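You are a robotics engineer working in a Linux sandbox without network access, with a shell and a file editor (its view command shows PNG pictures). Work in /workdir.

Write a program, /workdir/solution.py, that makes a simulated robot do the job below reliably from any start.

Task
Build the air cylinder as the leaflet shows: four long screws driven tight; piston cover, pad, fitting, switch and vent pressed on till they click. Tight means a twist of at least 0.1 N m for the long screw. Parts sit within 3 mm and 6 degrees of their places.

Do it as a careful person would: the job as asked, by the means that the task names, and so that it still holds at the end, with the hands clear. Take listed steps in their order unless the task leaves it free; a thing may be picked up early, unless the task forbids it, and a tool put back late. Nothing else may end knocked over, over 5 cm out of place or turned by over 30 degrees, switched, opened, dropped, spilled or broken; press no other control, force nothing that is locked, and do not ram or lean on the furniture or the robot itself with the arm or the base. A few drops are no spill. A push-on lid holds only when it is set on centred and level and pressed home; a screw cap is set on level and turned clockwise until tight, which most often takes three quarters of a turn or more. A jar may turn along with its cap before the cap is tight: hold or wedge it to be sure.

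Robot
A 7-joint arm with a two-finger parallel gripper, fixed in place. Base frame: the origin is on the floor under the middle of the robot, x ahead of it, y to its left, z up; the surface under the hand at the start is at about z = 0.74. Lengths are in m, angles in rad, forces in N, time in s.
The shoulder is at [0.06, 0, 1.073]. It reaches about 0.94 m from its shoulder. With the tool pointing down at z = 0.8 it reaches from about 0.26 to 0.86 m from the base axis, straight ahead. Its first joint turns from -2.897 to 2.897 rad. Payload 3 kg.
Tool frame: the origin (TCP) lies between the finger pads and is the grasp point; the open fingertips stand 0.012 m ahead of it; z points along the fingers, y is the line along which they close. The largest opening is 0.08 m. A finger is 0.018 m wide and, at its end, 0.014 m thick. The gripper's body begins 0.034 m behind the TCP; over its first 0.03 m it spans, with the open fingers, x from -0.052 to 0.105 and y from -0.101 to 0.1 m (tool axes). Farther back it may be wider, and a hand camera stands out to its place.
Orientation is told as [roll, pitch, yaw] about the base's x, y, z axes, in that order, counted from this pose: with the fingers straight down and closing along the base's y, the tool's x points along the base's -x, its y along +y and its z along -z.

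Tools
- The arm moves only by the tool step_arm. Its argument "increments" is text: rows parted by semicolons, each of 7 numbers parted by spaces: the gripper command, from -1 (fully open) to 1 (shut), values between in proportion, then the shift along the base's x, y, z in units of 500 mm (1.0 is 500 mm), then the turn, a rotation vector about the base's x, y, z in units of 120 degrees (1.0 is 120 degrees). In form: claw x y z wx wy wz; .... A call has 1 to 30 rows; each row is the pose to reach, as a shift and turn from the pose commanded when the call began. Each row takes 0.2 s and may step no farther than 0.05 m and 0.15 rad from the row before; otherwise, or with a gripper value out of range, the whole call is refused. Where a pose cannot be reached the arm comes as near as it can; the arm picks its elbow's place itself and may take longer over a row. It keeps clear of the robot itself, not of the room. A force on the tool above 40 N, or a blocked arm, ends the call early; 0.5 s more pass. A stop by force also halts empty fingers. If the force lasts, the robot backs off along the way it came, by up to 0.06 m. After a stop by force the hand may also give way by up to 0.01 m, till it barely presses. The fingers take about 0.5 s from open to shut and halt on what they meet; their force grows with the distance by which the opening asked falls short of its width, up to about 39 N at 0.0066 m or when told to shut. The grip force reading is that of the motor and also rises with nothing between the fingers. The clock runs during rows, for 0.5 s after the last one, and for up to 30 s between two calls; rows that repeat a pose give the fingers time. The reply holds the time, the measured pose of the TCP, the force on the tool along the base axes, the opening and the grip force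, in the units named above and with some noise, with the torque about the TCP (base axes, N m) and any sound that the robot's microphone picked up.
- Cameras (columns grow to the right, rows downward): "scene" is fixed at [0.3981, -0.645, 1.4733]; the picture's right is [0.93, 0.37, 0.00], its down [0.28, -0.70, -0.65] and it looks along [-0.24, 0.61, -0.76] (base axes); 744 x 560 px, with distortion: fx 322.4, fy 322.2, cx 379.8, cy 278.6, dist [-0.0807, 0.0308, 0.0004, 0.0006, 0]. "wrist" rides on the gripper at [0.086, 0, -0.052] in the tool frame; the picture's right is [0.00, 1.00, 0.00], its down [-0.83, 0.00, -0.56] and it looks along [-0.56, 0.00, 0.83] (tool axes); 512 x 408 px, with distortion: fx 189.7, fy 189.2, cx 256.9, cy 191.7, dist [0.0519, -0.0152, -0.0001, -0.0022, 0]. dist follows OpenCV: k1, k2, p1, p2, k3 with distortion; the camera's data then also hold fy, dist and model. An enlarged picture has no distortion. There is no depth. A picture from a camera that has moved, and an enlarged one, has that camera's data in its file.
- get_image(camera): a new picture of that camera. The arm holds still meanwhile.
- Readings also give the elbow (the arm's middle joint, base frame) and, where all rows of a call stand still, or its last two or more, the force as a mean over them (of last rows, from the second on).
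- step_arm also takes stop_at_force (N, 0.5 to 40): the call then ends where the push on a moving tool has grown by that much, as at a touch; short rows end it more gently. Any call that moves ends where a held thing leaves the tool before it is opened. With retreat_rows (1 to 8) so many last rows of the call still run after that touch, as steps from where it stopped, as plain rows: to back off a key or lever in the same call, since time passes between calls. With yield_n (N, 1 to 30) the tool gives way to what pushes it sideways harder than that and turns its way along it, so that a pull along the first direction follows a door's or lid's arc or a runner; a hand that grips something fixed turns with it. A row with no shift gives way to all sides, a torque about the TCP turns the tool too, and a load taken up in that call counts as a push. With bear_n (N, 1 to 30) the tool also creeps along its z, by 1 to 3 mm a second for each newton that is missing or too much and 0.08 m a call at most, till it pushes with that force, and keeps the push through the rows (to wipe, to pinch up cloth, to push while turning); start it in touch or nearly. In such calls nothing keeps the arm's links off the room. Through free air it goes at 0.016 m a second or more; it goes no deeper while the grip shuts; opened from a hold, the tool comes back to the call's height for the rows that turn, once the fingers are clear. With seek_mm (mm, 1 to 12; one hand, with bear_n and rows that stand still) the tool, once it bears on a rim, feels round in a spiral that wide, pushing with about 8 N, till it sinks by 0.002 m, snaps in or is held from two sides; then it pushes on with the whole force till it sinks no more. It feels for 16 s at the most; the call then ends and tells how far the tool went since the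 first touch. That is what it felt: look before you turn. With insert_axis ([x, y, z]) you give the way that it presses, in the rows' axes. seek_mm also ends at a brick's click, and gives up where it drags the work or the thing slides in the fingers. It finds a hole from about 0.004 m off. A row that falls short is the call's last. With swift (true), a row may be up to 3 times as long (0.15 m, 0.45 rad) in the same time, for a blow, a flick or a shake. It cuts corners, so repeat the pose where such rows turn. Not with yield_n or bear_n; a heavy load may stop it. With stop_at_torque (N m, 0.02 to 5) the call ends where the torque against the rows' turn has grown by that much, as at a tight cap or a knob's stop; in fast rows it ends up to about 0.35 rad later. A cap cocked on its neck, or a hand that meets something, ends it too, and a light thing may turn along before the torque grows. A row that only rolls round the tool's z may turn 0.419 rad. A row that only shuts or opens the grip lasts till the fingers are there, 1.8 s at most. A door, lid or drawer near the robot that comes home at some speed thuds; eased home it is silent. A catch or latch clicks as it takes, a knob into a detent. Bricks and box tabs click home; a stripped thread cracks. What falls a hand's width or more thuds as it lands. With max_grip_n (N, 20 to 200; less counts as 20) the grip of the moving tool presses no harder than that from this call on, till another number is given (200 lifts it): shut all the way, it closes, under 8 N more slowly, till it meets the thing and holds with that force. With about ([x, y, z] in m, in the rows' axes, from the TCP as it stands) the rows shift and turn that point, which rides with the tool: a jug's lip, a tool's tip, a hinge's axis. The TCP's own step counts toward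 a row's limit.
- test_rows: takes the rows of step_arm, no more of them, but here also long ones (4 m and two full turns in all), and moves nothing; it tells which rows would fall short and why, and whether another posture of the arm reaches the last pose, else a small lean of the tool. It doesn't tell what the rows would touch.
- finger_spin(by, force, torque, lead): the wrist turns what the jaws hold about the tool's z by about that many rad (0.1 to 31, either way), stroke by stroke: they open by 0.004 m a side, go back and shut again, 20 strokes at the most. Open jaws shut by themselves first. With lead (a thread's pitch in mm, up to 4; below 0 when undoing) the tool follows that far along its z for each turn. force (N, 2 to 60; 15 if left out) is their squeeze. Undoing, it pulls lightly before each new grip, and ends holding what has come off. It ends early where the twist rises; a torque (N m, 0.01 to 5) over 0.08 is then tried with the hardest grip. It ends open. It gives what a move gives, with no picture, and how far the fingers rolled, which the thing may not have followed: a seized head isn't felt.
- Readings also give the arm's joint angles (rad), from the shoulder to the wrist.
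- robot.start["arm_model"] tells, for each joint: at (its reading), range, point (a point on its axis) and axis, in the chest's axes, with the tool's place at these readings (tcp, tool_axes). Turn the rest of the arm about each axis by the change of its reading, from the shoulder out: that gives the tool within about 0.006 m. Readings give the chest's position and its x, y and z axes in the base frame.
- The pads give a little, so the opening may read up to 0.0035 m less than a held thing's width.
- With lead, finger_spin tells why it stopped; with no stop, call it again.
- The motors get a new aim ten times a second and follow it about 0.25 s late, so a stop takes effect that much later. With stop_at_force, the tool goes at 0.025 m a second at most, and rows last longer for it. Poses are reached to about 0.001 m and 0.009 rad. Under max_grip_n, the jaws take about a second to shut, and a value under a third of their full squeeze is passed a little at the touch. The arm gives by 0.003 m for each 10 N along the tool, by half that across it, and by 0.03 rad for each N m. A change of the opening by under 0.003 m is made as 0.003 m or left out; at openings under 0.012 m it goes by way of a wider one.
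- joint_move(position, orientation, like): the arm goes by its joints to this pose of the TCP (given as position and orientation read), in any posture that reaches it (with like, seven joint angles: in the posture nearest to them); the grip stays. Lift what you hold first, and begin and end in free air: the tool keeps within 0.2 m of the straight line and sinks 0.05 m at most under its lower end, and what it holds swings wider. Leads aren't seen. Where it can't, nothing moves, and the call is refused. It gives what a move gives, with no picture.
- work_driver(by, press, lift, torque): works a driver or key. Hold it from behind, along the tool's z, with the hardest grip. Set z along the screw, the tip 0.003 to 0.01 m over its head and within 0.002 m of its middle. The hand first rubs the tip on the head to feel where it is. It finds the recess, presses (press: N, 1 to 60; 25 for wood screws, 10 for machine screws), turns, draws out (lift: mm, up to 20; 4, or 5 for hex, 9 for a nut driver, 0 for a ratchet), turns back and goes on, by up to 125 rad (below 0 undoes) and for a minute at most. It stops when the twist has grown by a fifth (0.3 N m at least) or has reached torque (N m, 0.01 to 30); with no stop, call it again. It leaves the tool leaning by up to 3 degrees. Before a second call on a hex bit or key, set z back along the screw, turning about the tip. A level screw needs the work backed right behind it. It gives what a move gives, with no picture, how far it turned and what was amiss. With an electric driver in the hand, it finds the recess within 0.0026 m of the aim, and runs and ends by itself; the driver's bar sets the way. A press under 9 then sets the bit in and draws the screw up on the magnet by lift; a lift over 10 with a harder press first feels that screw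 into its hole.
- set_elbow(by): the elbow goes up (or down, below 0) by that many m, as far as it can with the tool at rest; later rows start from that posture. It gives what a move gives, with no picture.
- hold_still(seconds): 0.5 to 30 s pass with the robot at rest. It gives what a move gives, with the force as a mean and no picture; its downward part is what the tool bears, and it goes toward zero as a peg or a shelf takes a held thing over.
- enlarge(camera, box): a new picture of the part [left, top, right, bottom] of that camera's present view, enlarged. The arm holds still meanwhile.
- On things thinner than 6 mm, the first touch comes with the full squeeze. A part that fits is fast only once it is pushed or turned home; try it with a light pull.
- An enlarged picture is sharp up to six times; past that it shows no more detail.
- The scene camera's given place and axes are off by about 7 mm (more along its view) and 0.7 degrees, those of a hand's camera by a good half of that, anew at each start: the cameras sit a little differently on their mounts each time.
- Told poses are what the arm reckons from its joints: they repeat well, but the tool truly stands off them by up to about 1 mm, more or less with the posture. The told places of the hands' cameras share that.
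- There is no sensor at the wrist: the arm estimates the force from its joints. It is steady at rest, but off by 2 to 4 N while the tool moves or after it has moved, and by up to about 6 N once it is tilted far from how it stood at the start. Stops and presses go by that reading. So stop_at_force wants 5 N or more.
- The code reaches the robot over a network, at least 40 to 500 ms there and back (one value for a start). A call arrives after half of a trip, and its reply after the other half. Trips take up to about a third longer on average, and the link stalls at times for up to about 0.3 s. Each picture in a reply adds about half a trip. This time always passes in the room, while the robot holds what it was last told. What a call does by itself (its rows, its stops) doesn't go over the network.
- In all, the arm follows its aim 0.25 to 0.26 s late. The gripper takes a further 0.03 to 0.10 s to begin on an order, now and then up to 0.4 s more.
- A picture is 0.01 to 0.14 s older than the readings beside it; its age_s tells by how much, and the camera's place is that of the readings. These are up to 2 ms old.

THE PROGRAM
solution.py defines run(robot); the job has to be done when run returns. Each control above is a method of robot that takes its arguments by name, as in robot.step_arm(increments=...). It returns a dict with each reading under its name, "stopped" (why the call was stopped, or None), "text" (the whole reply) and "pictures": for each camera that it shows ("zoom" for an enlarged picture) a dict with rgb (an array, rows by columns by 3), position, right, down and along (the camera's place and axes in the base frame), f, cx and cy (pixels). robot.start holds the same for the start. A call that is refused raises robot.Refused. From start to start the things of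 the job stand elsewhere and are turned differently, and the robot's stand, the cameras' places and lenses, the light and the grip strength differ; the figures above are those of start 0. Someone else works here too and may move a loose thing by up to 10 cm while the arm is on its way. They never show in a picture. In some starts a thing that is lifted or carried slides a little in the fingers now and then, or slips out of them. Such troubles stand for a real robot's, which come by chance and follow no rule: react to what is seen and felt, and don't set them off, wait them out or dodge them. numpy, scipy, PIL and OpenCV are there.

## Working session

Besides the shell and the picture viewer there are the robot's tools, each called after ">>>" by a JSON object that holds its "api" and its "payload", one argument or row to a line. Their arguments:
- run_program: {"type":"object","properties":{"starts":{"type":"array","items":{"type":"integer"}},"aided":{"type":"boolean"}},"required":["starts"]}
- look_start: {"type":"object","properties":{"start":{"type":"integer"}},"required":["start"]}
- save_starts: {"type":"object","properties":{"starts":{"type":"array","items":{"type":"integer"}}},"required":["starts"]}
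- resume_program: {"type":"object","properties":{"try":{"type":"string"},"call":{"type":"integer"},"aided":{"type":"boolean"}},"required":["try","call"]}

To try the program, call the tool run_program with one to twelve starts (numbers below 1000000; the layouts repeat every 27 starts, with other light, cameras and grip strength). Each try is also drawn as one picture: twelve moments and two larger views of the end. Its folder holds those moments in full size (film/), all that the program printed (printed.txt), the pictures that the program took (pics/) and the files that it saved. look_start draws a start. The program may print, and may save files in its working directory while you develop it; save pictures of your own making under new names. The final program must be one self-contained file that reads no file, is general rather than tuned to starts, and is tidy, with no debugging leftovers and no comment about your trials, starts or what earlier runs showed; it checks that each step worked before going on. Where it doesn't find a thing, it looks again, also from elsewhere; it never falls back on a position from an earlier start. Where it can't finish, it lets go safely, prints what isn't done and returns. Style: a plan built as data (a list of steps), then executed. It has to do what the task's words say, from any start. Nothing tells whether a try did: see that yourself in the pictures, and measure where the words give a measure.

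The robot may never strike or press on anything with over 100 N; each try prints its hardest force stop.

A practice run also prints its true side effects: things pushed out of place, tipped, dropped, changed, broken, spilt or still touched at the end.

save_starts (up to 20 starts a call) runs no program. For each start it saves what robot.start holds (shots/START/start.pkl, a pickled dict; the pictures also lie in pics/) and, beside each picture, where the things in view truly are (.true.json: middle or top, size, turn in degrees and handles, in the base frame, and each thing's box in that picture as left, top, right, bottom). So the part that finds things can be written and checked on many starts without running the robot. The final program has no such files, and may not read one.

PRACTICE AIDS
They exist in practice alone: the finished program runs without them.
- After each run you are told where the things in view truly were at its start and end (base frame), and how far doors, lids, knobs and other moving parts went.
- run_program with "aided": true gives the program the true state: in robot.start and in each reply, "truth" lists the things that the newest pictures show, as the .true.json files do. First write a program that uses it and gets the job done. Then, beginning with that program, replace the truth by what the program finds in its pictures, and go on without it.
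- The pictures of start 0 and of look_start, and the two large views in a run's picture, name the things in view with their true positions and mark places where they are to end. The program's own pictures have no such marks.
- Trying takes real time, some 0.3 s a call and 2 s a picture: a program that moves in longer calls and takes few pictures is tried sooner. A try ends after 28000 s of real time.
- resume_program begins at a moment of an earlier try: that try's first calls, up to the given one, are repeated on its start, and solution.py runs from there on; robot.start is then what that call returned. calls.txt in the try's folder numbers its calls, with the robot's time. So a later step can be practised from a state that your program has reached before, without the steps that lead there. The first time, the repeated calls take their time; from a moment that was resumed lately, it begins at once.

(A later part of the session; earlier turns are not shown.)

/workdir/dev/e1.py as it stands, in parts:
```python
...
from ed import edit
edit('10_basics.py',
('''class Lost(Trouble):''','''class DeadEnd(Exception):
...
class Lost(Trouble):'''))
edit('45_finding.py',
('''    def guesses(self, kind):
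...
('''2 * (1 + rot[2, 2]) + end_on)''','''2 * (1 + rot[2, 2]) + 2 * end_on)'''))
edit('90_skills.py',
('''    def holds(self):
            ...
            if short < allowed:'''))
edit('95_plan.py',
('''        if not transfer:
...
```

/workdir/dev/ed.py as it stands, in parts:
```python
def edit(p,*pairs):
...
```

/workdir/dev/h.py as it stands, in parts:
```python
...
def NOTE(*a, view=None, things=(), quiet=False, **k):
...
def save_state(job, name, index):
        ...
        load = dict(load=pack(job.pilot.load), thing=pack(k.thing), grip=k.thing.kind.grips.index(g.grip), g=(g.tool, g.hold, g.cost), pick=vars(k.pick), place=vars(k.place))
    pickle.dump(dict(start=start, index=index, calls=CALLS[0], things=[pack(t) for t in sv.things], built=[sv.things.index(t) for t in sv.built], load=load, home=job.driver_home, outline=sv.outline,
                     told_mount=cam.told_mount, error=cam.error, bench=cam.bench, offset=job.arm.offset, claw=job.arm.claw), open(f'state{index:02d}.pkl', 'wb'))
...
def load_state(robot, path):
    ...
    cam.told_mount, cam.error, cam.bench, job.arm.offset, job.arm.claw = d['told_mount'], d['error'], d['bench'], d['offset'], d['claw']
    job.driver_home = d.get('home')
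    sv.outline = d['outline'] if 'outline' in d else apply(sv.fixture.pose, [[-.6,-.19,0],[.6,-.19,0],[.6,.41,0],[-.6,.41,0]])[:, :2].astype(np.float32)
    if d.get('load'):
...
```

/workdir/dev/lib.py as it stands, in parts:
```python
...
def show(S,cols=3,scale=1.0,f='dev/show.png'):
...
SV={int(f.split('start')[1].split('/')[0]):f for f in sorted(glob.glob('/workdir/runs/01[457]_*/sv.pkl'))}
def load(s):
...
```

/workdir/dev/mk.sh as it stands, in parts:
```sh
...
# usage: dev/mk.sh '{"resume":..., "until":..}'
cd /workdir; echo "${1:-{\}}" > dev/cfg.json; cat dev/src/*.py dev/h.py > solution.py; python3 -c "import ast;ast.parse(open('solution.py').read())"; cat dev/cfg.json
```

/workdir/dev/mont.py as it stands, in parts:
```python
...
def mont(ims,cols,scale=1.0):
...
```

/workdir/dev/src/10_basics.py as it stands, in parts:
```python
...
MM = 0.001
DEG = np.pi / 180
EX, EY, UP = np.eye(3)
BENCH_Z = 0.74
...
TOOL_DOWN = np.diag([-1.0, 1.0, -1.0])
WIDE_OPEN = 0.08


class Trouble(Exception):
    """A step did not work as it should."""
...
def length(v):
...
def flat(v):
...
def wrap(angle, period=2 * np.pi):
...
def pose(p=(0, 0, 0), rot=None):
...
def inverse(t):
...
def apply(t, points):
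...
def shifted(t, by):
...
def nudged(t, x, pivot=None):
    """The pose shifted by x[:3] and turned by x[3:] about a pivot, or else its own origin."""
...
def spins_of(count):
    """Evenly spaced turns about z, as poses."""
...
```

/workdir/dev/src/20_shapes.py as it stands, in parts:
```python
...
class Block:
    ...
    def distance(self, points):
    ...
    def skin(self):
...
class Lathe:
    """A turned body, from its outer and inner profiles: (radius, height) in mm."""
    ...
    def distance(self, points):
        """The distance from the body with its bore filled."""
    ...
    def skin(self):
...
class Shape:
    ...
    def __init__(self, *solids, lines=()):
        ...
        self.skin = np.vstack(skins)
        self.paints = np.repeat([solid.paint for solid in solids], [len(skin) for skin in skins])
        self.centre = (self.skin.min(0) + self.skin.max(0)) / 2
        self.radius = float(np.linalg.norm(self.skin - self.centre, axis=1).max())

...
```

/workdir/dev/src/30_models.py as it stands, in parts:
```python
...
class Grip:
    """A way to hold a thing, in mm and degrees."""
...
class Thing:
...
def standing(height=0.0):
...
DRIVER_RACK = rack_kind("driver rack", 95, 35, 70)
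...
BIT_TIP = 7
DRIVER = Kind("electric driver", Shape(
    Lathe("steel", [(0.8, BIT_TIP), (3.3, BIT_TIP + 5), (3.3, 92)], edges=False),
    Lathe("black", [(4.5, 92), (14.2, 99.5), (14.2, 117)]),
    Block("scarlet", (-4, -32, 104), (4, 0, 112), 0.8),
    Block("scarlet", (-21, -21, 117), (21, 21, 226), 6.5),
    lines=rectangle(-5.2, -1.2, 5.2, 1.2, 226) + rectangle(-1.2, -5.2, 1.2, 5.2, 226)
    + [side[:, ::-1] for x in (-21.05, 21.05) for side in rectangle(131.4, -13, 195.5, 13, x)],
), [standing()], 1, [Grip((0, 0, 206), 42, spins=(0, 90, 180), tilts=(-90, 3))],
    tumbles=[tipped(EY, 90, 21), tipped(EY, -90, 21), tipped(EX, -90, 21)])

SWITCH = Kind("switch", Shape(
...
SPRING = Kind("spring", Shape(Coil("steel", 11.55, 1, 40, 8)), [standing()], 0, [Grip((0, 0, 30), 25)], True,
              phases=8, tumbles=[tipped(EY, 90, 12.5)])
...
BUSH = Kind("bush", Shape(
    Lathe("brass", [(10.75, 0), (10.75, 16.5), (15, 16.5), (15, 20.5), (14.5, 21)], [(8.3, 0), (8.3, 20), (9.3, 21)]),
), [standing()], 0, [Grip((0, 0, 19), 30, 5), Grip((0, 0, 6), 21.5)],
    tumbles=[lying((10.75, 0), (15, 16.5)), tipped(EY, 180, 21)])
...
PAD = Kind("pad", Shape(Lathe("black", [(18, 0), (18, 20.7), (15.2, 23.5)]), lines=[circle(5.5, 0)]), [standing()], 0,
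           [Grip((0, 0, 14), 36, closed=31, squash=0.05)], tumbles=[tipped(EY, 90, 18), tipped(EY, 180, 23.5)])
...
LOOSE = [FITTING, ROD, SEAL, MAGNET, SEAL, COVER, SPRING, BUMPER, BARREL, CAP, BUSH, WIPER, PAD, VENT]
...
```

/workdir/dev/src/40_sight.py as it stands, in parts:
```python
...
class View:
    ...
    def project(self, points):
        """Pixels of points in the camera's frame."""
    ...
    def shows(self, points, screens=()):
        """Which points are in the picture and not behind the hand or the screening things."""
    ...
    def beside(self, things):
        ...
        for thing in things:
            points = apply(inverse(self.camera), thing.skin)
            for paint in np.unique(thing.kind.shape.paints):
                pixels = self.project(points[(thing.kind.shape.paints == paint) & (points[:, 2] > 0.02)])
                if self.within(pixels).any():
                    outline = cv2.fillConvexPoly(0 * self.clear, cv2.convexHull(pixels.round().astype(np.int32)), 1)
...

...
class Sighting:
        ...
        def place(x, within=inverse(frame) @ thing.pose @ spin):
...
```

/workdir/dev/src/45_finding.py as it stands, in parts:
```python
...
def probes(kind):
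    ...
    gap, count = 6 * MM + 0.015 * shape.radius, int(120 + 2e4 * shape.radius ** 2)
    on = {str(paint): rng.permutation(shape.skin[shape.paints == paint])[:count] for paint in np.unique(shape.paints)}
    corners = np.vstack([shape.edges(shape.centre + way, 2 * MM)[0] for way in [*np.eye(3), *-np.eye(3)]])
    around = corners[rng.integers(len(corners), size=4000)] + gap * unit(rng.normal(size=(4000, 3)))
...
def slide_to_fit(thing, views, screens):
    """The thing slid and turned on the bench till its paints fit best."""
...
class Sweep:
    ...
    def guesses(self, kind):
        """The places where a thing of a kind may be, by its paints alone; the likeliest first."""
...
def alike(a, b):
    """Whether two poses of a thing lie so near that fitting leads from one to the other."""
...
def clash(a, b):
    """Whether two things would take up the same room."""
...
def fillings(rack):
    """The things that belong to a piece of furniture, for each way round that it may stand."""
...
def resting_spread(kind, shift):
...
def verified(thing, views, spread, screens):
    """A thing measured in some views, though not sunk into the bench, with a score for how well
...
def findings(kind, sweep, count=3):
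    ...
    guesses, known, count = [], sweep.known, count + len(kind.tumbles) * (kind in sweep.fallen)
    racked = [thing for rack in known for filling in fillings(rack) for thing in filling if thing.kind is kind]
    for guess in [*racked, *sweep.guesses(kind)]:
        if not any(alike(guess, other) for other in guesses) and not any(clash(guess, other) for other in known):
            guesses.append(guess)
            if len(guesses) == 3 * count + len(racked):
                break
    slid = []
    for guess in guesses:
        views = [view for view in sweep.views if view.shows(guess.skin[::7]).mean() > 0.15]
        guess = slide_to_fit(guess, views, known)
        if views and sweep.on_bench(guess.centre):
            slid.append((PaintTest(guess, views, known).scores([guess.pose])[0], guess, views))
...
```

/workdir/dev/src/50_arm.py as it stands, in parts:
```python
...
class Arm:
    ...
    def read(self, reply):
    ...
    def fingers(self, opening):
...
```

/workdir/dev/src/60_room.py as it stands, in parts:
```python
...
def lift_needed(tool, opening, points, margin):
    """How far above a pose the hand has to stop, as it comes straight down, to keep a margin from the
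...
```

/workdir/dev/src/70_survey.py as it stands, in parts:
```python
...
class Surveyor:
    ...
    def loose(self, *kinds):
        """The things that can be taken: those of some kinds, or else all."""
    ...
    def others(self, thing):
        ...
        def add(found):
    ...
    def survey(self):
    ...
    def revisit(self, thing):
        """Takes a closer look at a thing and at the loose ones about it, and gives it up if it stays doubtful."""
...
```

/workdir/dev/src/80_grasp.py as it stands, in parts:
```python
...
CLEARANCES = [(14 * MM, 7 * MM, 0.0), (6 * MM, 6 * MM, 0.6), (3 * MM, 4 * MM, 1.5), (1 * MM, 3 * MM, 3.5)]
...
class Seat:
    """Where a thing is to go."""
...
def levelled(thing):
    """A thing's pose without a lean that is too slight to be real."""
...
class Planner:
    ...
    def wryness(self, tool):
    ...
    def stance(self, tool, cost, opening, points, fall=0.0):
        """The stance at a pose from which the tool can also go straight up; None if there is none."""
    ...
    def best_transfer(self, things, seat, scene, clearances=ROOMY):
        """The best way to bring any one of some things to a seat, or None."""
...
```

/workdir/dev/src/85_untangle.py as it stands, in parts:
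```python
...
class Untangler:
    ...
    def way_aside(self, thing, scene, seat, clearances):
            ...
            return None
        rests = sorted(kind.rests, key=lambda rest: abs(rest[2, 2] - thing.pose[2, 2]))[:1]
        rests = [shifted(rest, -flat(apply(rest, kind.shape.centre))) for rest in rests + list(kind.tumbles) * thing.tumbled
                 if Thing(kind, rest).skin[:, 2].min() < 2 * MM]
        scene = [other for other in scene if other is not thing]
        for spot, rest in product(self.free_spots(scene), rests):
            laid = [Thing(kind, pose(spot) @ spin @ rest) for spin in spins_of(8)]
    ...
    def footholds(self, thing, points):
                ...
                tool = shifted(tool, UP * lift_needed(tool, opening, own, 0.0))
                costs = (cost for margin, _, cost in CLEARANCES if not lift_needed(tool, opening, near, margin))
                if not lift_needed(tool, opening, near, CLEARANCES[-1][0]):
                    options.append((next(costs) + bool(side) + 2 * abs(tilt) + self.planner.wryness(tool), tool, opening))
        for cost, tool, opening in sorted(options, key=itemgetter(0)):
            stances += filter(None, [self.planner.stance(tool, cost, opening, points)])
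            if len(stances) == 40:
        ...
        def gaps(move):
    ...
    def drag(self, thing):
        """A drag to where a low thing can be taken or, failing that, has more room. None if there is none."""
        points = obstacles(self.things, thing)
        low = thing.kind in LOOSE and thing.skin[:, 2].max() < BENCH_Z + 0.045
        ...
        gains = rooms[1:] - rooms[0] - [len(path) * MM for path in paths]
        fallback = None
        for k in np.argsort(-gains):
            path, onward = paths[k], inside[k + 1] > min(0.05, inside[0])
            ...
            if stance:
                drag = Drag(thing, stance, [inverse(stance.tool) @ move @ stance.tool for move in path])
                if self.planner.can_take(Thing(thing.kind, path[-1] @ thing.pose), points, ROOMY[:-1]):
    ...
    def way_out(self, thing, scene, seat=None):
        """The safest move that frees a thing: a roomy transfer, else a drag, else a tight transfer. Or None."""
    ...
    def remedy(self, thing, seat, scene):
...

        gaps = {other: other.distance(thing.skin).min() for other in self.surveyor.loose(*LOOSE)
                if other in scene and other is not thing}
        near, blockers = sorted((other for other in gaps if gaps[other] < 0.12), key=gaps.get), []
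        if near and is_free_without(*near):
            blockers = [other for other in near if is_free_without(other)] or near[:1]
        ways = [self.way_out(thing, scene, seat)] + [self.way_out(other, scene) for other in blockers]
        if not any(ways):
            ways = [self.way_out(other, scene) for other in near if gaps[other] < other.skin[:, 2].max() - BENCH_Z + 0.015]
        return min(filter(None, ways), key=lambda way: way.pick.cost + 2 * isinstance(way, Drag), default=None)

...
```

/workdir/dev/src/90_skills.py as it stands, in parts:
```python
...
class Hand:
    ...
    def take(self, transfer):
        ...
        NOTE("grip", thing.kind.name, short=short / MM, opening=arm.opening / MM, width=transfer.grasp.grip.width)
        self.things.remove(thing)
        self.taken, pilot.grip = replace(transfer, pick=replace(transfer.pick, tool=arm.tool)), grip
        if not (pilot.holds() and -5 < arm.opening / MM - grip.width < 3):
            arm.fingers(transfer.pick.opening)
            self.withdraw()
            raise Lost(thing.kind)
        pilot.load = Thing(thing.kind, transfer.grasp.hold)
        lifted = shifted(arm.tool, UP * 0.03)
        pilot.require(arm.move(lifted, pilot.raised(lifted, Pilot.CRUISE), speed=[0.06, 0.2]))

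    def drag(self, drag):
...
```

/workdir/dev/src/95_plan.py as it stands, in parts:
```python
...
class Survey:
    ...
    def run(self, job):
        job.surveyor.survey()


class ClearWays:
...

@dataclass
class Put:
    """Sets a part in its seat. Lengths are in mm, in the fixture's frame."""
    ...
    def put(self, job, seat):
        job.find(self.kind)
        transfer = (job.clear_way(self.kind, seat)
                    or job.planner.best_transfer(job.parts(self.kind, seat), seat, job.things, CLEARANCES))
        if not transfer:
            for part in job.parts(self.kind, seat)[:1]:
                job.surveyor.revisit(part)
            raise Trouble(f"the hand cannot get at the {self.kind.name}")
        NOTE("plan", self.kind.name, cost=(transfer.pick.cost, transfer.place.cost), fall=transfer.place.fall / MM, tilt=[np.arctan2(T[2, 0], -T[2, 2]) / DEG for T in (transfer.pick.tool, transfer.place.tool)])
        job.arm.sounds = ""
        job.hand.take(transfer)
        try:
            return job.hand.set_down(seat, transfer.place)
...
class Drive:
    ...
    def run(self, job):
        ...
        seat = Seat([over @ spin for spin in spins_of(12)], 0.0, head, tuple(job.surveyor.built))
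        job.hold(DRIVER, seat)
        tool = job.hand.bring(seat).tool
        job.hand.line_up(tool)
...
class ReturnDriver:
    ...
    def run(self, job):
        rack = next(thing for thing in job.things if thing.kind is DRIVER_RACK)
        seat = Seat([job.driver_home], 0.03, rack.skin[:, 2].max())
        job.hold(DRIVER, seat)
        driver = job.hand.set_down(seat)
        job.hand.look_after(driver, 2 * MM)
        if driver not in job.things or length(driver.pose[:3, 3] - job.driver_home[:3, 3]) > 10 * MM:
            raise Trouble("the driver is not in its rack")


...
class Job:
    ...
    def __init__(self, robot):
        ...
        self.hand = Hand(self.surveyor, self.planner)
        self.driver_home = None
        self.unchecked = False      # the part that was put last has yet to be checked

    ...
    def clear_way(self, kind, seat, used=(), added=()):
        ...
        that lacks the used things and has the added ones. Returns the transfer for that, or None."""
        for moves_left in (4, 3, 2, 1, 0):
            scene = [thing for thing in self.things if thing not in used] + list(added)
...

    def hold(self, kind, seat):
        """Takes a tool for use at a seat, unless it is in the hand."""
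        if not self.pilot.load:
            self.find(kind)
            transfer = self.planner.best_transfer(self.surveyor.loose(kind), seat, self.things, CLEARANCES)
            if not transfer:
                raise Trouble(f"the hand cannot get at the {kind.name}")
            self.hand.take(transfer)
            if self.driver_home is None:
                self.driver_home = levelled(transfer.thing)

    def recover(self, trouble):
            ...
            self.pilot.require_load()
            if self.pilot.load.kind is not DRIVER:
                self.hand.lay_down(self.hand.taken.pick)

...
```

View /workdir/dev/show.png

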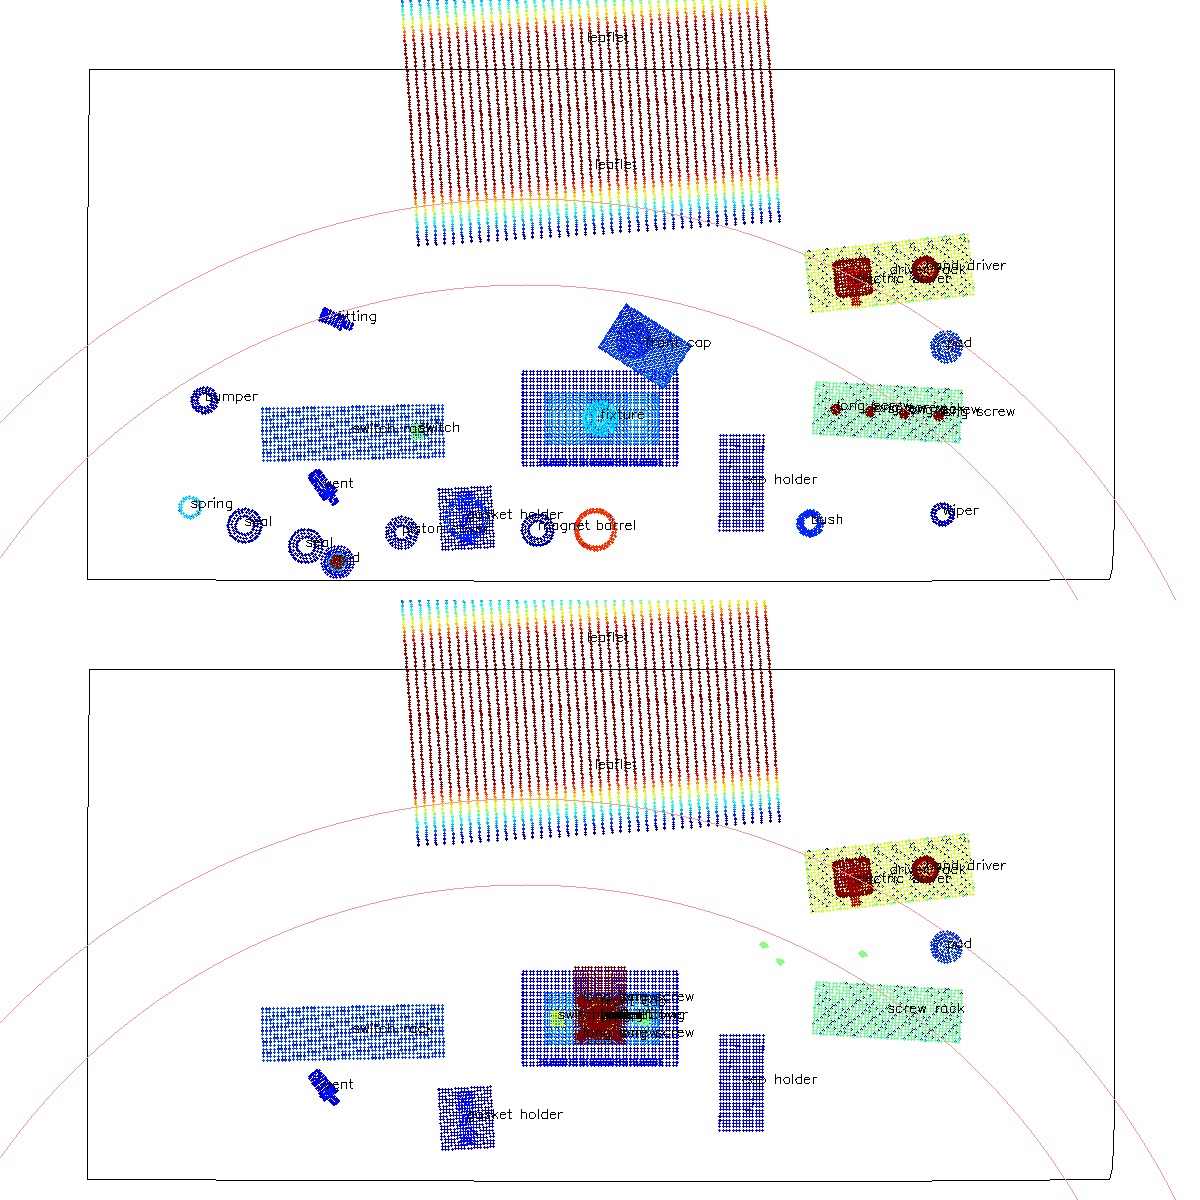

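```bash
cd /workdir; export OMP_NUM_THREADS=1 OPENBLAS_NUM_THREADS=1; python3 - <<'EOF'
import sys; sys.path.insert(0,'dev'); from ed import edit
edit('85_untangle.py',
('''        gaps = {other: other.distance(thing.skin).min() for other in self.surveyor.loose(*LOOSE)
                if other in scene and other is not thing}
        near, blockers = sorted((other for other in gaps if gaps[other] < 0.12), key=gaps.get), []
        if near and is_free_without(*near):
            blockers = [other for other in near if is_free_without(other)] or near[:1]
        ways = [self.way_out(thing, scene, seat)] + [self.way_out(other, scene) for other in blockers]
        if not any(ways):
            ways = [self.way_out(other, scene) for other in near if gaps[other] < other.skin[:, 2].max() - BENCH_Z + 0.015]
''','''        gaps = {other: other.distance(thing.skin).min() for other in self.surveyor.loose(*LOOSE) if other is not thing}
        near = sorted((other for other in gaps if gaps[other] < 0.12), key=gaps.get)
        staying, blockers = [other for other in near if other in scene], []
        if staying and is_free_without(*staying):
            blockers = [other for other in staying if is_free_without(other)] or staying[:1]
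        ways = [self.way_out(thing, scene, seat)] + [self.way_out(other, scene) for other in blockers]
        if not any(ways):
            looming = [other for other in near if gaps[other] < other.skin[:, 2].max() - BENCH_Z + 0.015]
            ways = [self.way_out(other, scene) for other in looming]
'''),
('''        rests = sorted(kind.rests, key=lambda rest: abs(rest[2, 2] - thing.pose[2, 2]))[:1]
        rests = [shifted(rest, -flat(apply(rest, kind.shape.centre))) for rest in rests + list(kind.tumbles) * thing.tumbled
                 if Thing(kind, rest).skin[:, 2].min() < 2 * MM]
''','''        rests = sorted(kind.rests, key=lambda rest: abs(rest[2, 2] - thing.pose[2, 2]))[:1]
        rests += kind.tumbles if thing.tumbled else []
        rests = [shifted(rest, -flat(apply(rest, kind.shape.centre))) for rest in rests
                 if Thing(kind, rest).skin[:, 2].min() < 2 * MM]
'''),
('''                costs = (cost for margin, _, cost in CLEARANCES if not lift_needed(tool, opening, near, margin))
                if not lift_needed(tool, opening, near, CLEARANCES[-1][0]):
                    options.append((next(costs) + bool(side) + 2 * abs(tilt) + self.planner.wryness(tool), tool, opening))
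''','''                if not lift_needed(tool, opening, near, CLEARANCES[-1][0]):
                    cost = next(cost for margin, _, cost in CLEARANCES if not lift_needed(tool, opening, near, margin))
                    options.append((cost + bool(side) + 2 * abs(tilt) + self.planner.wryness(tool), tool, opening))
'''),
('''        """A drag to where a low thing can be taken or, failing that, has more room. None if there is none."""
''','''        """A drag toward where a low thing can be taken or, failing that, has more room. None if there is none.
        A thing that could tip over as it lags behind the fingers goes only a short way at a time."""
'''),
('''        fallback = None
        for k in np.argsort(-gains):''','''        steps, fallback = 10 if thing.kind in TIPPY else None, None
        for k in np.argsort(-gains):'''),
('''[inverse(stance.tool) @ move @ stance.tool for move in path])''','''[inverse(stance.tool) @ move @ stance.tool for move in path[:steps]])'''),
('''@dataclass
class Drag:''','''TIPPY = (SPRING, BUSH, PAD)


@dataclass
class Drag:'''))
edit('95_plan.py',('for moves_left in (4, 3, 2, 1, 0):','for moves_left in range(6, -1, -1):'))
EOF
cat > dev/p4.py <<'EOF'
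"""offline plan simulation from really surveyed states, with noise: p4.py [-n noise_runs] [layouts]"""
import p1
from p1 import *
from st import state
import re
RUNS={}
for f in sorted(glob.glob('/workdir/runs/03[3-9]*/state01.pkl')+glob.glob('/workdir/runs/04*/state01.pkl')):
    r=f.split('/')[-2]; RUNS[int(r.split('start')[1])%27]=r
old=p1.setup
def setup2(s):
    lay,k=s%27,s//27
    job=state(RUNS[lay],1) if lay in RUNS else old(next(x for x in SV if x%27==lay))
    rng=np.random.default_rng(s)
    for t in job.things:
        if k and t.kind in LOOSE: t.pose=nudged(t.pose,np.r_[rng.normal(size=2)*1.5*MM,0,0,0,rng.normal()*2*DEG],t.centre)
    return job
p1.setup=setup2
if __name__=='__main__':
    cv2.setNumThreads(1); print(sorted(RUNS),flush=True)
    with Pool(2) as p:
        for o in p.imap(work,[int(a) for a in sys.argv[1:] if a!='-v']): print(o,flush=True)
EOF
cd dev; time python3 p4.py 22 49 18 45
```

```text
Traceback (most recent call last):
  File "/workdir/dev/p4.py", line 2, in <module>
    import p1
  File "/workdir/dev/p1.py", line 4, in <module>
    TT=pickle.load(open('dev/found/true.pkl','rb'))
                   ~~~~^^^^^^^^^^^^^^^^^^^^^^^^^^^
FileNotFoundError: [Errno 2] No such file or directory: 'dev/found/true.pkl'

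real	0m0.610s
user	0m0.542s
sys	0m0.057s
```

```bash
cd /workdir; export OMP_NUM_THREADS=1 OPENBLAS_NUM_THREADS=1; time python3 dev/p4.py 22 49 18 45
```

```text
[1, 2, 4, 6, 7, 8, 10, 11, 12, 13, 14, 15, 16, 17, 18, 19, 20, 21, 22, 23, 24, 25, 26]
22 103s [aside seal 0.6/0.1 by 203]; [aside barrel 0.0/0.1 by 427]; [aside vent 0.3/0.1 by 399]; (82s); nt cap 4.2/0.1 t32/25 f2 1s; driver 0.2 t-15
49 114s [aside seal 0.7/0.1 by 201]; [aside barrel 0.0/0.0 by 474]; [aside vent 0.3/0.1 by 340]; (91s); nt cap 4.1/0.1 t32/25 f2 1s; driver 0.2 t-15
18 38s (12s); **nopush seal slack:True remedy:barrel; **nopush magnet slack:True remedy:barrel; nt cap 4.7/1.9 t28/25 f0 0s; [DRAG pad 5.2 op80 t-5 by [-59.  -5.] tw 0]; [DRAG pad 4.9 op80 t-5 by [-58.  -5.] tw 0]; [DRAG pad 2.3 op80 t0 by [-59.  -5.] tw 0]; pad 3.0/0.0 t5/5 f0 9s; driver 0.5 t-25
45 39s (13s); itting 4.9/2.6 t-11/80 f4 2s; **nopush seal slack:True remedy:barrel; **nopush magnet slack:True remedy:barrel; nt cap 3.9/1.8 t33/30 f0 0s; [DRAG pad 5.2 op80 t-5 by [-59.  -5.] tw 0]; [DRAG pad 5.0 op80 t-5 by [-59.  -5.] tw 0]; [DRAG pad 3.3 op80 t0 by [-59.  -5.] tw 0]; pad 3.0/0.0 t5/5 f0 10s; driver 0.5 t-25
real	2m33.706s
user	4m50.510s
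sys	0m0.843s
```

```bash
cd /workdir; export OMP_NUM_THREADS=1 OPENBLAS_NUM_THREADS=1; python3 - <<'EOF'
import sys; sys.path.insert(0,'dev'); from ed import edit
edit('30_models.py',('''), [standing()], 1, [Grip((0, 0, 206), 42, spins=(0, 90, 180), tilts=(-90, 3))],
''','''), [standing()], 1,
    [Grip((0, 0, 206), 42, spins=(0, 90, 180), tilts=(-90, 3)), Grip((0, 0, 170), 42, spins=(0, 90, 180, 270))],
'''))
edit('90_skills.py',('''        self.things.remove(thing)
        self.taken, pilot.grip = replace(transfer, pick=replace(transfer.pick, tool=arm.tool)), grip
        if not (pilot.holds() and -5 < arm.opening / MM - grip.width < 3):
            arm.fingers(transfer.pick.opening)
            self.withdraw()
            raise Lost(thing.kind)
''','''        self.taken, pilot.grip = replace(transfer, pick=replace(transfer.pick, tool=arm.tool)), grip
        if not (pilot.holds() and -5 < arm.opening / MM - grip.width < 3):
            arm.fingers(transfer.pick.opening)
            self.withdraw()
            self.surveyor.fallen.add(thing.kind)
            self.surveyor.revisit(thing)
            raise Trouble(f"the fingers did not close on the {thing.kind.name} as they should")
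        self.things.remove(thing)
'''))
edit('95_plan.py',
('''        job.find(self.kind)
        transfer = (job.clear_way(self.kind, seat)
                    or job.planner.best_transfer(job.parts(self.kind, seat), seat, job.things, CLEARANCES))
        if not transfer:
            for part in job.parts(self.kind, seat)[:1]:
                job.surveyor.revisit(part)
            raise Trouble(f"the hand cannot get at the {self.kind.name}")
        NOTE("plan", self.kind.name, cost=(transfer.pick.cost, transfer.place.cost), fall=transfer.place.fall / MM, tilt=[np.arctan2(T[2, 0], -T[2, 2]) / DEG for T in (transfer.pick.tool, transfer.place.tool)])
        job.arm.sounds = ""
        job.hand.take(transfer)
        try:''','''        transfer = job.fetch(self.kind, seat)
        job.arm.sounds = ""
        try:'''),
('''        job.hold(DRIVER, seat)
        tool =''','''        job.hold_driver(seat)
        tool ='''),
('''        rack = next(thing for thing in job.things if thing.kind is DRIVER_RACK)
        seat = Seat([job.driver_home], 0.03, rack.skin[:, 2].max())
        job.hold(DRIVER, seat)
        driver = job.hand.set_down(seat)
        job.hand.look_after(driver, 2 * MM)
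        if driver not in job.things or length(driver.pose[:3, 3] - job.driver_home[:3, 3]) > 10 * MM:
            raise Trouble("the driver is not in its rack")
''','''        job.hold_driver(job.rack_seat())
        job.rack_driver(job.rack_seat())
'''),
('''        job.surveyor.survey()
''','''        job.surveyor.survey()
        job.racked_driver, = job.surveyor.loose(DRIVER)
'''),
('''        self.driver_home = None
''','''        self.racked_driver = None   # the driver as it stood before it was first taken
'''),
('''    def hold(self, kind, seat):
        """Takes a tool for use at a seat, unless it is in the hand."""
        if not self.pilot.load:
            self.find(kind)
            transfer = self.planner.best_transfer(self.surveyor.loose(kind), seat, self.things, CLEARANCES)
            if not transfer:
                raise Trouble(f"the hand cannot get at the {kind.name}")
            self.hand.take(transfer)
            if self.driver_home is None:
                self.driver_home = levelled(transfer.thing)
''','''    def fetch(self, kind, seat):
        """Takes a thing of a kind in a way that suits a seat. Returns the transfer."""
        self.find(kind)
        transfer = (self.clear_way(kind, seat)
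                    or self.planner.best_transfer(self.parts(kind, seat), seat, self.things, CLEARANCES))
        if not transfer:
            for part in self.parts(kind, seat)[:1]:
                self.surveyor.revisit(part)
            raise Trouble(f"the hand cannot get at the {kind.name}")
        NOTE("plan", kind.name, cost=(transfer.pick.cost, transfer.place.cost), fall=transfer.place.fall / MM, tilt=[np.arctan2(T[2, 0], -T[2, 2]) / DEG for T in (transfer.pick.tool, transfer.place.tool)])
        self.hand.take(transfer)
        return transfer

    def rack_seat(self, turns=1):
        """The driver's place in its rack: turned as it was, or in any of a number of ways."""
        rack = next(thing for thing in self.things if thing.kind is DRIVER_RACK)
        return Seat([levelled(self.racked_driver) @ spin for spin in spins_of(turns)], 0.03, rack.skin[:, 2].max())

    def rack_driver(self, seat):
        driver = self.hand.set_down(seat)
        self.hand.look_after(driver, 2 * MM)
        if driver not in self.things or length(driver.pose[:3, 3] - seat.poses[0][:3, 3]) > 10 * MM:
            raise Trouble("the driver is not in its rack")

    def hold_driver(self, seat):
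        """Takes the driver from behind, unless it is in the hand. If it lies, it is first stood in its rack."""
        if not self.pilot.load:
            self.find(DRIVER)
            if self.surveyor.loose(DRIVER)[0].tumbled:
                rack = self.rack_seat(12)
                transfer = self.fetch(DRIVER, rack)
                stood = shifted(transfer.place.tool, -UP * transfer.place.fall) @ transfer.grasp.hold
                self.rack_driver(replace(rack, poses=[stood]))
            self.fetch(DRIVER, seat)
'''),
('''            if self.pilot.load.kind is not DRIVER:
''','''            if self.pilot.load.kind is not DRIVER or self.hand.taken.thing.tumbled:
'''))
s=open('dev/h.py').read()
s=s.replace("home=job.driver_home,","home=job.racked_driver.pose if job.racked_driver else None, fallen=[k.name for k in sv.fallen],")
s=s.replace("    job.driver_home = d.get('home')\n","    job.racked_driver = Thing(DRIVER, d['home']) if d.get('home') is not None and not sv.loose(DRIVER) else sv.loose(DRIVER)[0]\n")
open('dev/h.py','w').write(s)
EOF
awk '$0 ~ /60[0-9]\./' runs/037_start208/calls.txt | cut -c1-150 | head -12; cat dev/mk.sh; grep -n "revisit" dev/src/*.py
```

```text
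378 600.7 s step_arm
379 602.1 s step_arm
380 604.6 s step_arm
381 607.1 s step_arm
382 609.1 s joint_move
383 609.1 s enlarge
#!/bin/sh
# usage: dev/mk.sh '{"resume":..., "until":..}'
cd /workdir; echo "${1:-{\}}" > dev/cfg.json; cat dev/src/*.py dev/h.py > solution.py; python3 -c "import ast;ast.parse(open('solution.py').read())"; cat dev/cfg.json
dev/src/70_survey.py:183:    def revisit(self, thing):
dev/src/90_skills.py:104:            self.surveyor.revisit(thing)
dev/src/95_plan.py:267:                self.surveyor.revisit(part)
```

```bash
cd /workdir/dev; export OMP_NUM_THREADS=1 OPENBLAS_NUM_THREADS=1; cat > c11.py <<'EOF'
from st import *
from v import over
run='037_start209'
job=state(run,21); d=job.surveyor.loose(DRIVER)[0]; others=job.surveyor.others(d)
calls=[l.split() for l in open(f'/workdir/runs/{run}/calls.txt')]
ns=[int(c[0]) for c in calls if c[0].isdigit() and c[3]=='enlarge' and 593<float(c[1])<1030]
zs=zooms(run); print(ns[:20],len(ns)); print([z for z in zs if z>=ns[0]-2][:20])
zs=[z for z in zs if z>=ns[0]][:24]
ims=[]
for a,b in zip(zs[::2],zs[1::2]):
    vs=[zoom(run,a,job),zoom(run,b,job)]
    vs=[v for v in vs if v.shows(d.skin[::7]).mean()>.15]
    if not vs: continue
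    s,t=verified(d,vs,resting_spread(DRIVER,2.5*MM),others)
    g=slide_to_fit(d,vs,others); s2,t2=verified(g,vs,resting_spread(DRIVER,2.5*MM),others)
    print(a,b,len(vs),'direct %.2f  slid by %.0f mm %.0f deg: %.2f'%(s,length(g.centre-d.centre)/MM,wrap(g.yaw-d.yaw)/DEG,s2))
    ims+=[over(v,[t],others) for v in vs]
cv2.imwrite('/workdir/dev/show.png',mont(ims[:6],3))
EOF
python3 c11.py
```

```text
[352, 354, 356, 358, 360, 362, 364, 366, 368, 370, 372, 374, 376, 378, 380, 382, 384, 386, 388, 390] 78
[354, 356, 362, 364, 366, 373, 375, 380, 382, 384, 387, 389, 396, 398, 401, 403, 405, 407, 409, 411]
366 373 1 direct 0.17  slid by 16 mm 23 deg: 0.07
375 380 1 direct 0.18  slid by 17 mm 26 deg: 0.06
382 384 2 direct 0.26  slid by 2 mm -4 deg: 0.26
387 389 2 direct 0.21  slid by 1 mm -1 deg: 0.29
396 398 2 direct 0.15  slid by 54 mm -8 deg: 0.06
401 403 2 direct 0.19  slid by 2 mm -5 deg: 0.18
405 407 2 direct 0.23  slid by 61 mm 11 deg: 0.07
409 411 2 direct 0.18  slid by 40 mm 1 deg: 0.07
413 415 2 direct 0.23  slid by 34 mm 5 deg: 0.06
418 420 2 direct 0.18  slid by 63 mm -4 deg: 0.05
```

View /workdir/dev/show.png

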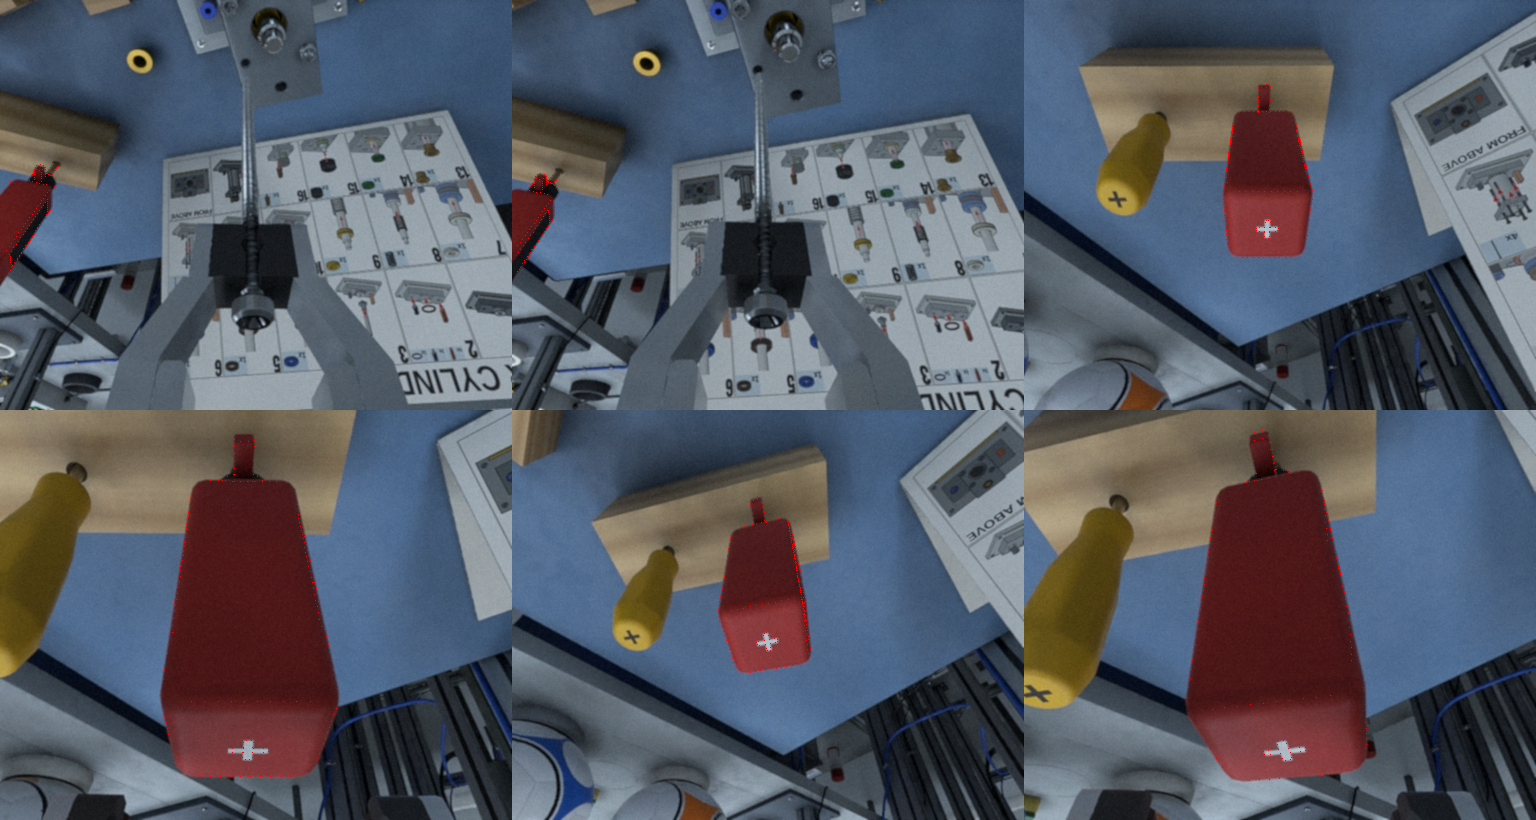

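```bash
cd /workdir; export OMP_NUM_THREADS=1 OPENBLAS_NUM_THREADS=1; python3 - <<'EOF'
import sys; sys.path.insert(0,'dev'); from ed import edit
edit('30_models.py',('''    Lathe("steel", [(0.8, BIT_TIP), (3.3, BIT_TIP + 5), (3.3, 92)], edges=False),
    Lathe("black", [(4.5, 92), (14.2, 99.5), (14.2, 117)]),
''','''    Lathe(NO_PAINT, [(0.8, BIT_TIP), (3.3, BIT_TIP + 5), (3.3, 92)], edges=False),
    Lathe(NO_PAINT, [(4.5, 92), (14.2, 99.5), (14.2, 117)]),
'''))
edit('10_basics.py',('''WIDE_OPEN = 0.08
''','''WIDE_OPEN = 0.08
NO_PAINT = ""                   # for a body whose colour tells nothing
'''))
edit('20_shapes.py',('''        self.paints = np.repeat([solid.paint for solid in solids], [len(skin) for skin in skins])
''','''        paints = np.repeat([solid.paint for solid in solids], [len(skin) for skin in skins])
        self.painted = {paint: self.skin[paints == paint] for paint in sorted(set(paints.tolist()) - {NO_PAINT})}
'''))
edit('40_sight.py',('''            points = apply(inverse(self.camera), thing.skin)
            for paint in np.unique(thing.kind.shape.paints):
                pixels = self.project(points[(thing.kind.shape.paints == paint) & (points[:, 2] > 0.02)])
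''','''            for paint, skin in thing.kind.shape.painted.items():
                points = apply(inverse(self.camera) @ thing.pose, skin)
                pixels = self.project(points[points[:, 2] > 0.02])
'''))
edit('45_finding.py',('''    on = {str(paint): rng.permutation(shape.skin[shape.paints == paint])[:count] for paint in np.unique(shape.paints)}
''','''    on = {paint: rng.permutation(skin)[:count] for paint, skin in shape.painted.items()}
'''),('''        guess = slide_to_fit(guess, views, known)
''','''        guess = guess if guess in racked else slide_to_fit(guess, views, known)
'''))
EOF
grep -n "\.paints" dev/src/*.py dev/*.py | head; cd dev; python3 c11.py | tail -10; python3 c9.py | cut -c1-110
```

```text
dev/final_v1.py:301:        self.paints = np.repeat([solid.paint for solid in solids], [len(skin) for skin in skins])
dev/final_v1.py:618:            for paint in np.unique(thing.kind.shape.paints):
dev/final_v1.py:619:                pixels = self.project(points[(thing.kind.shape.paints == paint) & (points[:, 2] > 0.02)])
dev/final_v1.py:772:    on = {str(paint): rng.permutation(shape.skin[shape.paints == paint])[:count] for paint in np.unique(shape.paints)}
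366 373 1 direct 0.31  slid by 7 mm -19 deg: 0.35
375 380 1 direct 0.30  slid by 13 mm -19 deg: 0.38
382 384 2 direct 0.46  slid by 4 mm -3 deg: 0.47
387 389 2 direct 0.37  slid by 5 mm -0 deg: 0.40
396 398 2 direct 0.38  slid by 5 mm -17 deg: 0.24
401 403 2 direct 0.42  slid by 4 mm -9 deg: 0.27
405 407 2 direct 0.49  slid by 1 mm -2 deg: 0.50
409 411 2 direct 0.39  slid by 1 mm 5 deg: 0.31
413 415 2 direct 0.48  slid by 1 mm -0 deg: 0.48
418 420 2 direct 0.43  slid by 3 mm -1 deg: 0.44
034_start139 69 0.46/ -0.8 0.49/  0.1 0.36/  0.8 | nearby ['0.17/ 60.9/45.0']
034_start149 67 0.41/ -0.8 0.48/  0.2 0.37/  1.2 | nearby ['0.07/-24.1/70.8']
034_start153 68 0.37/ -2.5 0.36/  0.3 0.33/  3.1 | nearby ['0.15/106.6/90.2']
034_start163 66 0.39/ -2.0 0.44/ -0.0 0.37/  1.4 | nearby ['0.10/-11.9/101.0']
034_start168 66 0.36/ -2.5 0.42/  0.1 0.28/  9.4 | nearby ['0.17/-165.9/75.6']
034_start170 65 0.44/ -1.0 0.48/ -0.1 0.46/  0.8 | nearby ['0.09/106.3/38.2']
034_start173 70 0.37/ -1.3 0.45/ -0.0 0.32/  1.4 | nearby ['0.10/107.5/38.2']
034_start175 69 0.36/ -1.4 0.47/ -0.1 0.42/  0.8 | nearby ['0.22/-163.5/35.9']
034_start185 59 0.47/ -0.2 0.51/  0.3 0.49/  0.9 | nearby ['0.20/112.3/54.0']
034_start186 67 0.55/ -0.6 0.58/ -0.1 0.55/  0.5 | nearby ['0.23/101.6/9.5']
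034_start187 68 0.41/ -1.1 0.48/ -0.0 0.44/  1.1 | nearby ['0.30/-163.3/9.4']
037_start204 65 0.40/-13.7 0.40/ -0.1 0.41/  7.6 | nearby ['0.22/-13.7/89.1']
037_start205 68 0.35/ -1.6 0.48/ -0.1 0.43/  0.9 | nearby ['0.16/-18.1/83.9']
037_start206 68 0.42/ -0.9 0.55/ -0.1 0.49/  0.7 | nearby ['0.12/163.8/34.2']
037_start207 66 0.33/ -2.5 0.43/  0.5 0.32/  3.4 | nearby ['0.18/103.3/115.4']
037_start208 68 0.36/-13.2 0.39/  0.2 0.35/  2.6 | nearby ['0.19/-13.4/49.3']
037_start209 67 0.34/ -0.8 0.25/  4.6 0.40/ 10.8 | nearby ['0.14/ 20.9/92.3']
037_start210 69 0.43/ -0.7 0.46/ -0.0 0.44/  1.0 | nearby ['0.20/ 25.4/55.3']
037_start211 68 0.35/ -1.4 0.47/ -0.0 0.42/  1.2 | nearby ['0.15/142.2/68.4']
037_start212 65 0.54/ -0.6 0.58/ -0.0 0.55/  0.5 | nearby ['0.39/ 83.5/5.9']
037_start213 68 0.57/ -0.6 0.59/ -0.0 0.48/  0.6 | nearby ['0.34/-109.6/8.5']
037_start214 66 0.47/ -1.0 0.50/ -0.1 0.42/  0.9 | nearby ['0.07/112.1/95.8']
037_start215 67 0.40/-12.2 0.42/  0.3 0.36/  3.1 | nearby ['0.13/-18.7/111.6']
```

```bash
cd /workdir; export OMP_NUM_THREADS=1 OPENBLAS_NUM_THREADS=1; python3 - <<'EOF'
import sys; sys.path.insert(0,'dev'); from ed import edit
edit('45_finding.py',('''    racked = [thing for rack in known for filling in fillings(rack) for thing in filling if thing.kind is kind]
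    for guess in [*racked, *sweep.guesses(kind)]:
        if not any(alike(guess, other) for other in guesses) and not any(clash(guess, other) for other in known):
            guesses.append(guess)
            if len(guesses) == 3 * count + len(racked):
                break
    slid = []
    for guess in guesses:
''','''    racked = [thing for rack in known for filling in fillings(rack) for thing in filling
              if thing.kind is kind and not any(clash(thing, other) for other in known)]
    for guess in sweep.guesses(kind):
        if not any(alike(guess, other) for other in guesses) and not any(clash(guess, other) for other in known):
            guesses.append(guess)
            if len(guesses) == 3 * count:
                break
    slid = []
    for guess in racked + guesses:
'''))
EOF
cat > dev/x5.py <<'EOF'
job.things.remove(job.surveyor.loose(DRIVER)[0])
job.recover(Lost(DRIVER))
EOF
dev/mk.sh '{"resume":"/workdir/runs/037_start208/state21.pkl","exec":"/workdir/dev/x5.py"}'
```

```text
{"resume":"/workdir/runs/037_start208/state21.pkl","exec":"/workdir/dev/x5.py"}
```

>>> {"api": "resume_program", "payload": {
  "try": "037_start208",
  "call": 381
}}

```text
start 208: the program ran to its end; ended at 700 s after 70 calls; force stops 0; side effects: none; picture: runs/038_start208/film.png
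truly, at the start (base frame, m): piston rod middle [0.388, 0.412, 0.818], turned 35.0 degrees; piston seal middle [0.283, 0.512, 0.744], turned -11.0 degrees; magnet ring middle [0.563, 0.186, 0.744], turned -42.0 degrees; piston seal middle [0.729, 0.286, 0.744], turned 152.0 degrees; return spring middle [0.365, 0.486, 0.76], turned -65.0 degrees; bumper ring middle [0.325, 0.392, 0.744], turned 71.0 degrees; barrel gasket middle [0.436, 0.362, 0.758], turned -44.0 degrees; cylinder barrel middle [0.794, 0.183, 0.79], turned -149.0 degrees; front cap middle [0.532, 0.236, 0.755], turned 12.0 degrees; rod bush middle [0.657, -0.009, 0.751], turned -128.0 degrees; wiper ring middle [0.568, 0.114, 0.744], turned 142.0 degrees; piston cover middle [0.23, 0.569, 0.744], turned 27.0 degrees; stopper pad middle [0.866, -0.148, 0.751], turned 7.0 degrees; air fitting middle [0.725, 0.435, 0.748], turned 34.0 degrees; vent filter middle [0.658, 0.425, 0.748], turned -101.0 degrees; piston switch middle [0.54, 0.527, 0.775], turned -31.0 degrees
truly, at the end (base frame, m): piston rod middle [0.612, 0.286, 0.852], turned 14.0 degrees; bumper ring middle [0.612, 0.287, 0.865], turned 44.0 degrees; barrel gasket middle [0.612, 0.286, 0.776], turned -15.0 degrees; cylinder barrel middle [0.612, 0.286, 0.828], turned -133.0 degrees; front cap middle [0.623, 0.297, 0.884], turned -46.0 degrees; rod bush middle [0.657, -0.009, 0.751], turned -128.0 degrees; wiper ring middle [0.568, 0.114, 0.744], turned 142.0 degrees; stopper pad middle [0.866, -0.148, 0.751], turned 7.0 degrees; air fitting middle [0.648, 0.249, 0.781], turned -103.0 degrees; vent filter middle [0.597, 0.447, 0.748], turned -100.0 degrees; piston switch middle [0.576, 0.322, 0.787], turned -44.0 degrees; long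 screw middle [0.582, 0.286, 0.839], turned -3.0 degrees; long screw middle [0.612, 0.316, 0.839], turned 29.0 degrees; long screw middle [0.612, 0.257, 0.839], turned 28.0 degrees; long screw middle [0.641, 0.286, 0.839], turned -7.0 degrees; electric cross screwdriver middle [0.717, 0.406, 0.761], turned 103.0 degrees
While trying to drive a long screw tight: the hand cannot get at the electric driver.
While trying to drive a long screw tight: the hand cannot get at the electric driver.
While trying to drive a long screw tight: the hand cannot get at the electric driver.
While trying to drive a long screw tight: the hand cannot get at the electric driver.
While trying to drive a long screw tight: the hand cannot get at the electric driver.
While trying to drive a long screw tight: the hand cannot get at the electric driver.
While trying to drive a long screw tight: the hand cannot get at the electric driver.
While trying to drive a long screw tight: the hand cannot get at the electric driver.
While trying to drive a long screw tight: the hand cannot get at the electric driver.
While trying to drive a long screw tight: the hand cannot get at the electric driver.
EXC Traceback (most recent call last):
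  File "solution.py", line 2671, in run
    job.do(step)
    ~~~~~~^^^^^^
  File "solution.py", line 2586, in do
    raise DeadEnd(f"could not {step}")
<run_path>.DeadEnd: could not drive a long screw tight

real 821 s {'joint_move': [29.0, 82.0], 'enlarge': [31.0, 37.0], 'step_arm': [10.0, 20.0]} cpu 29
```

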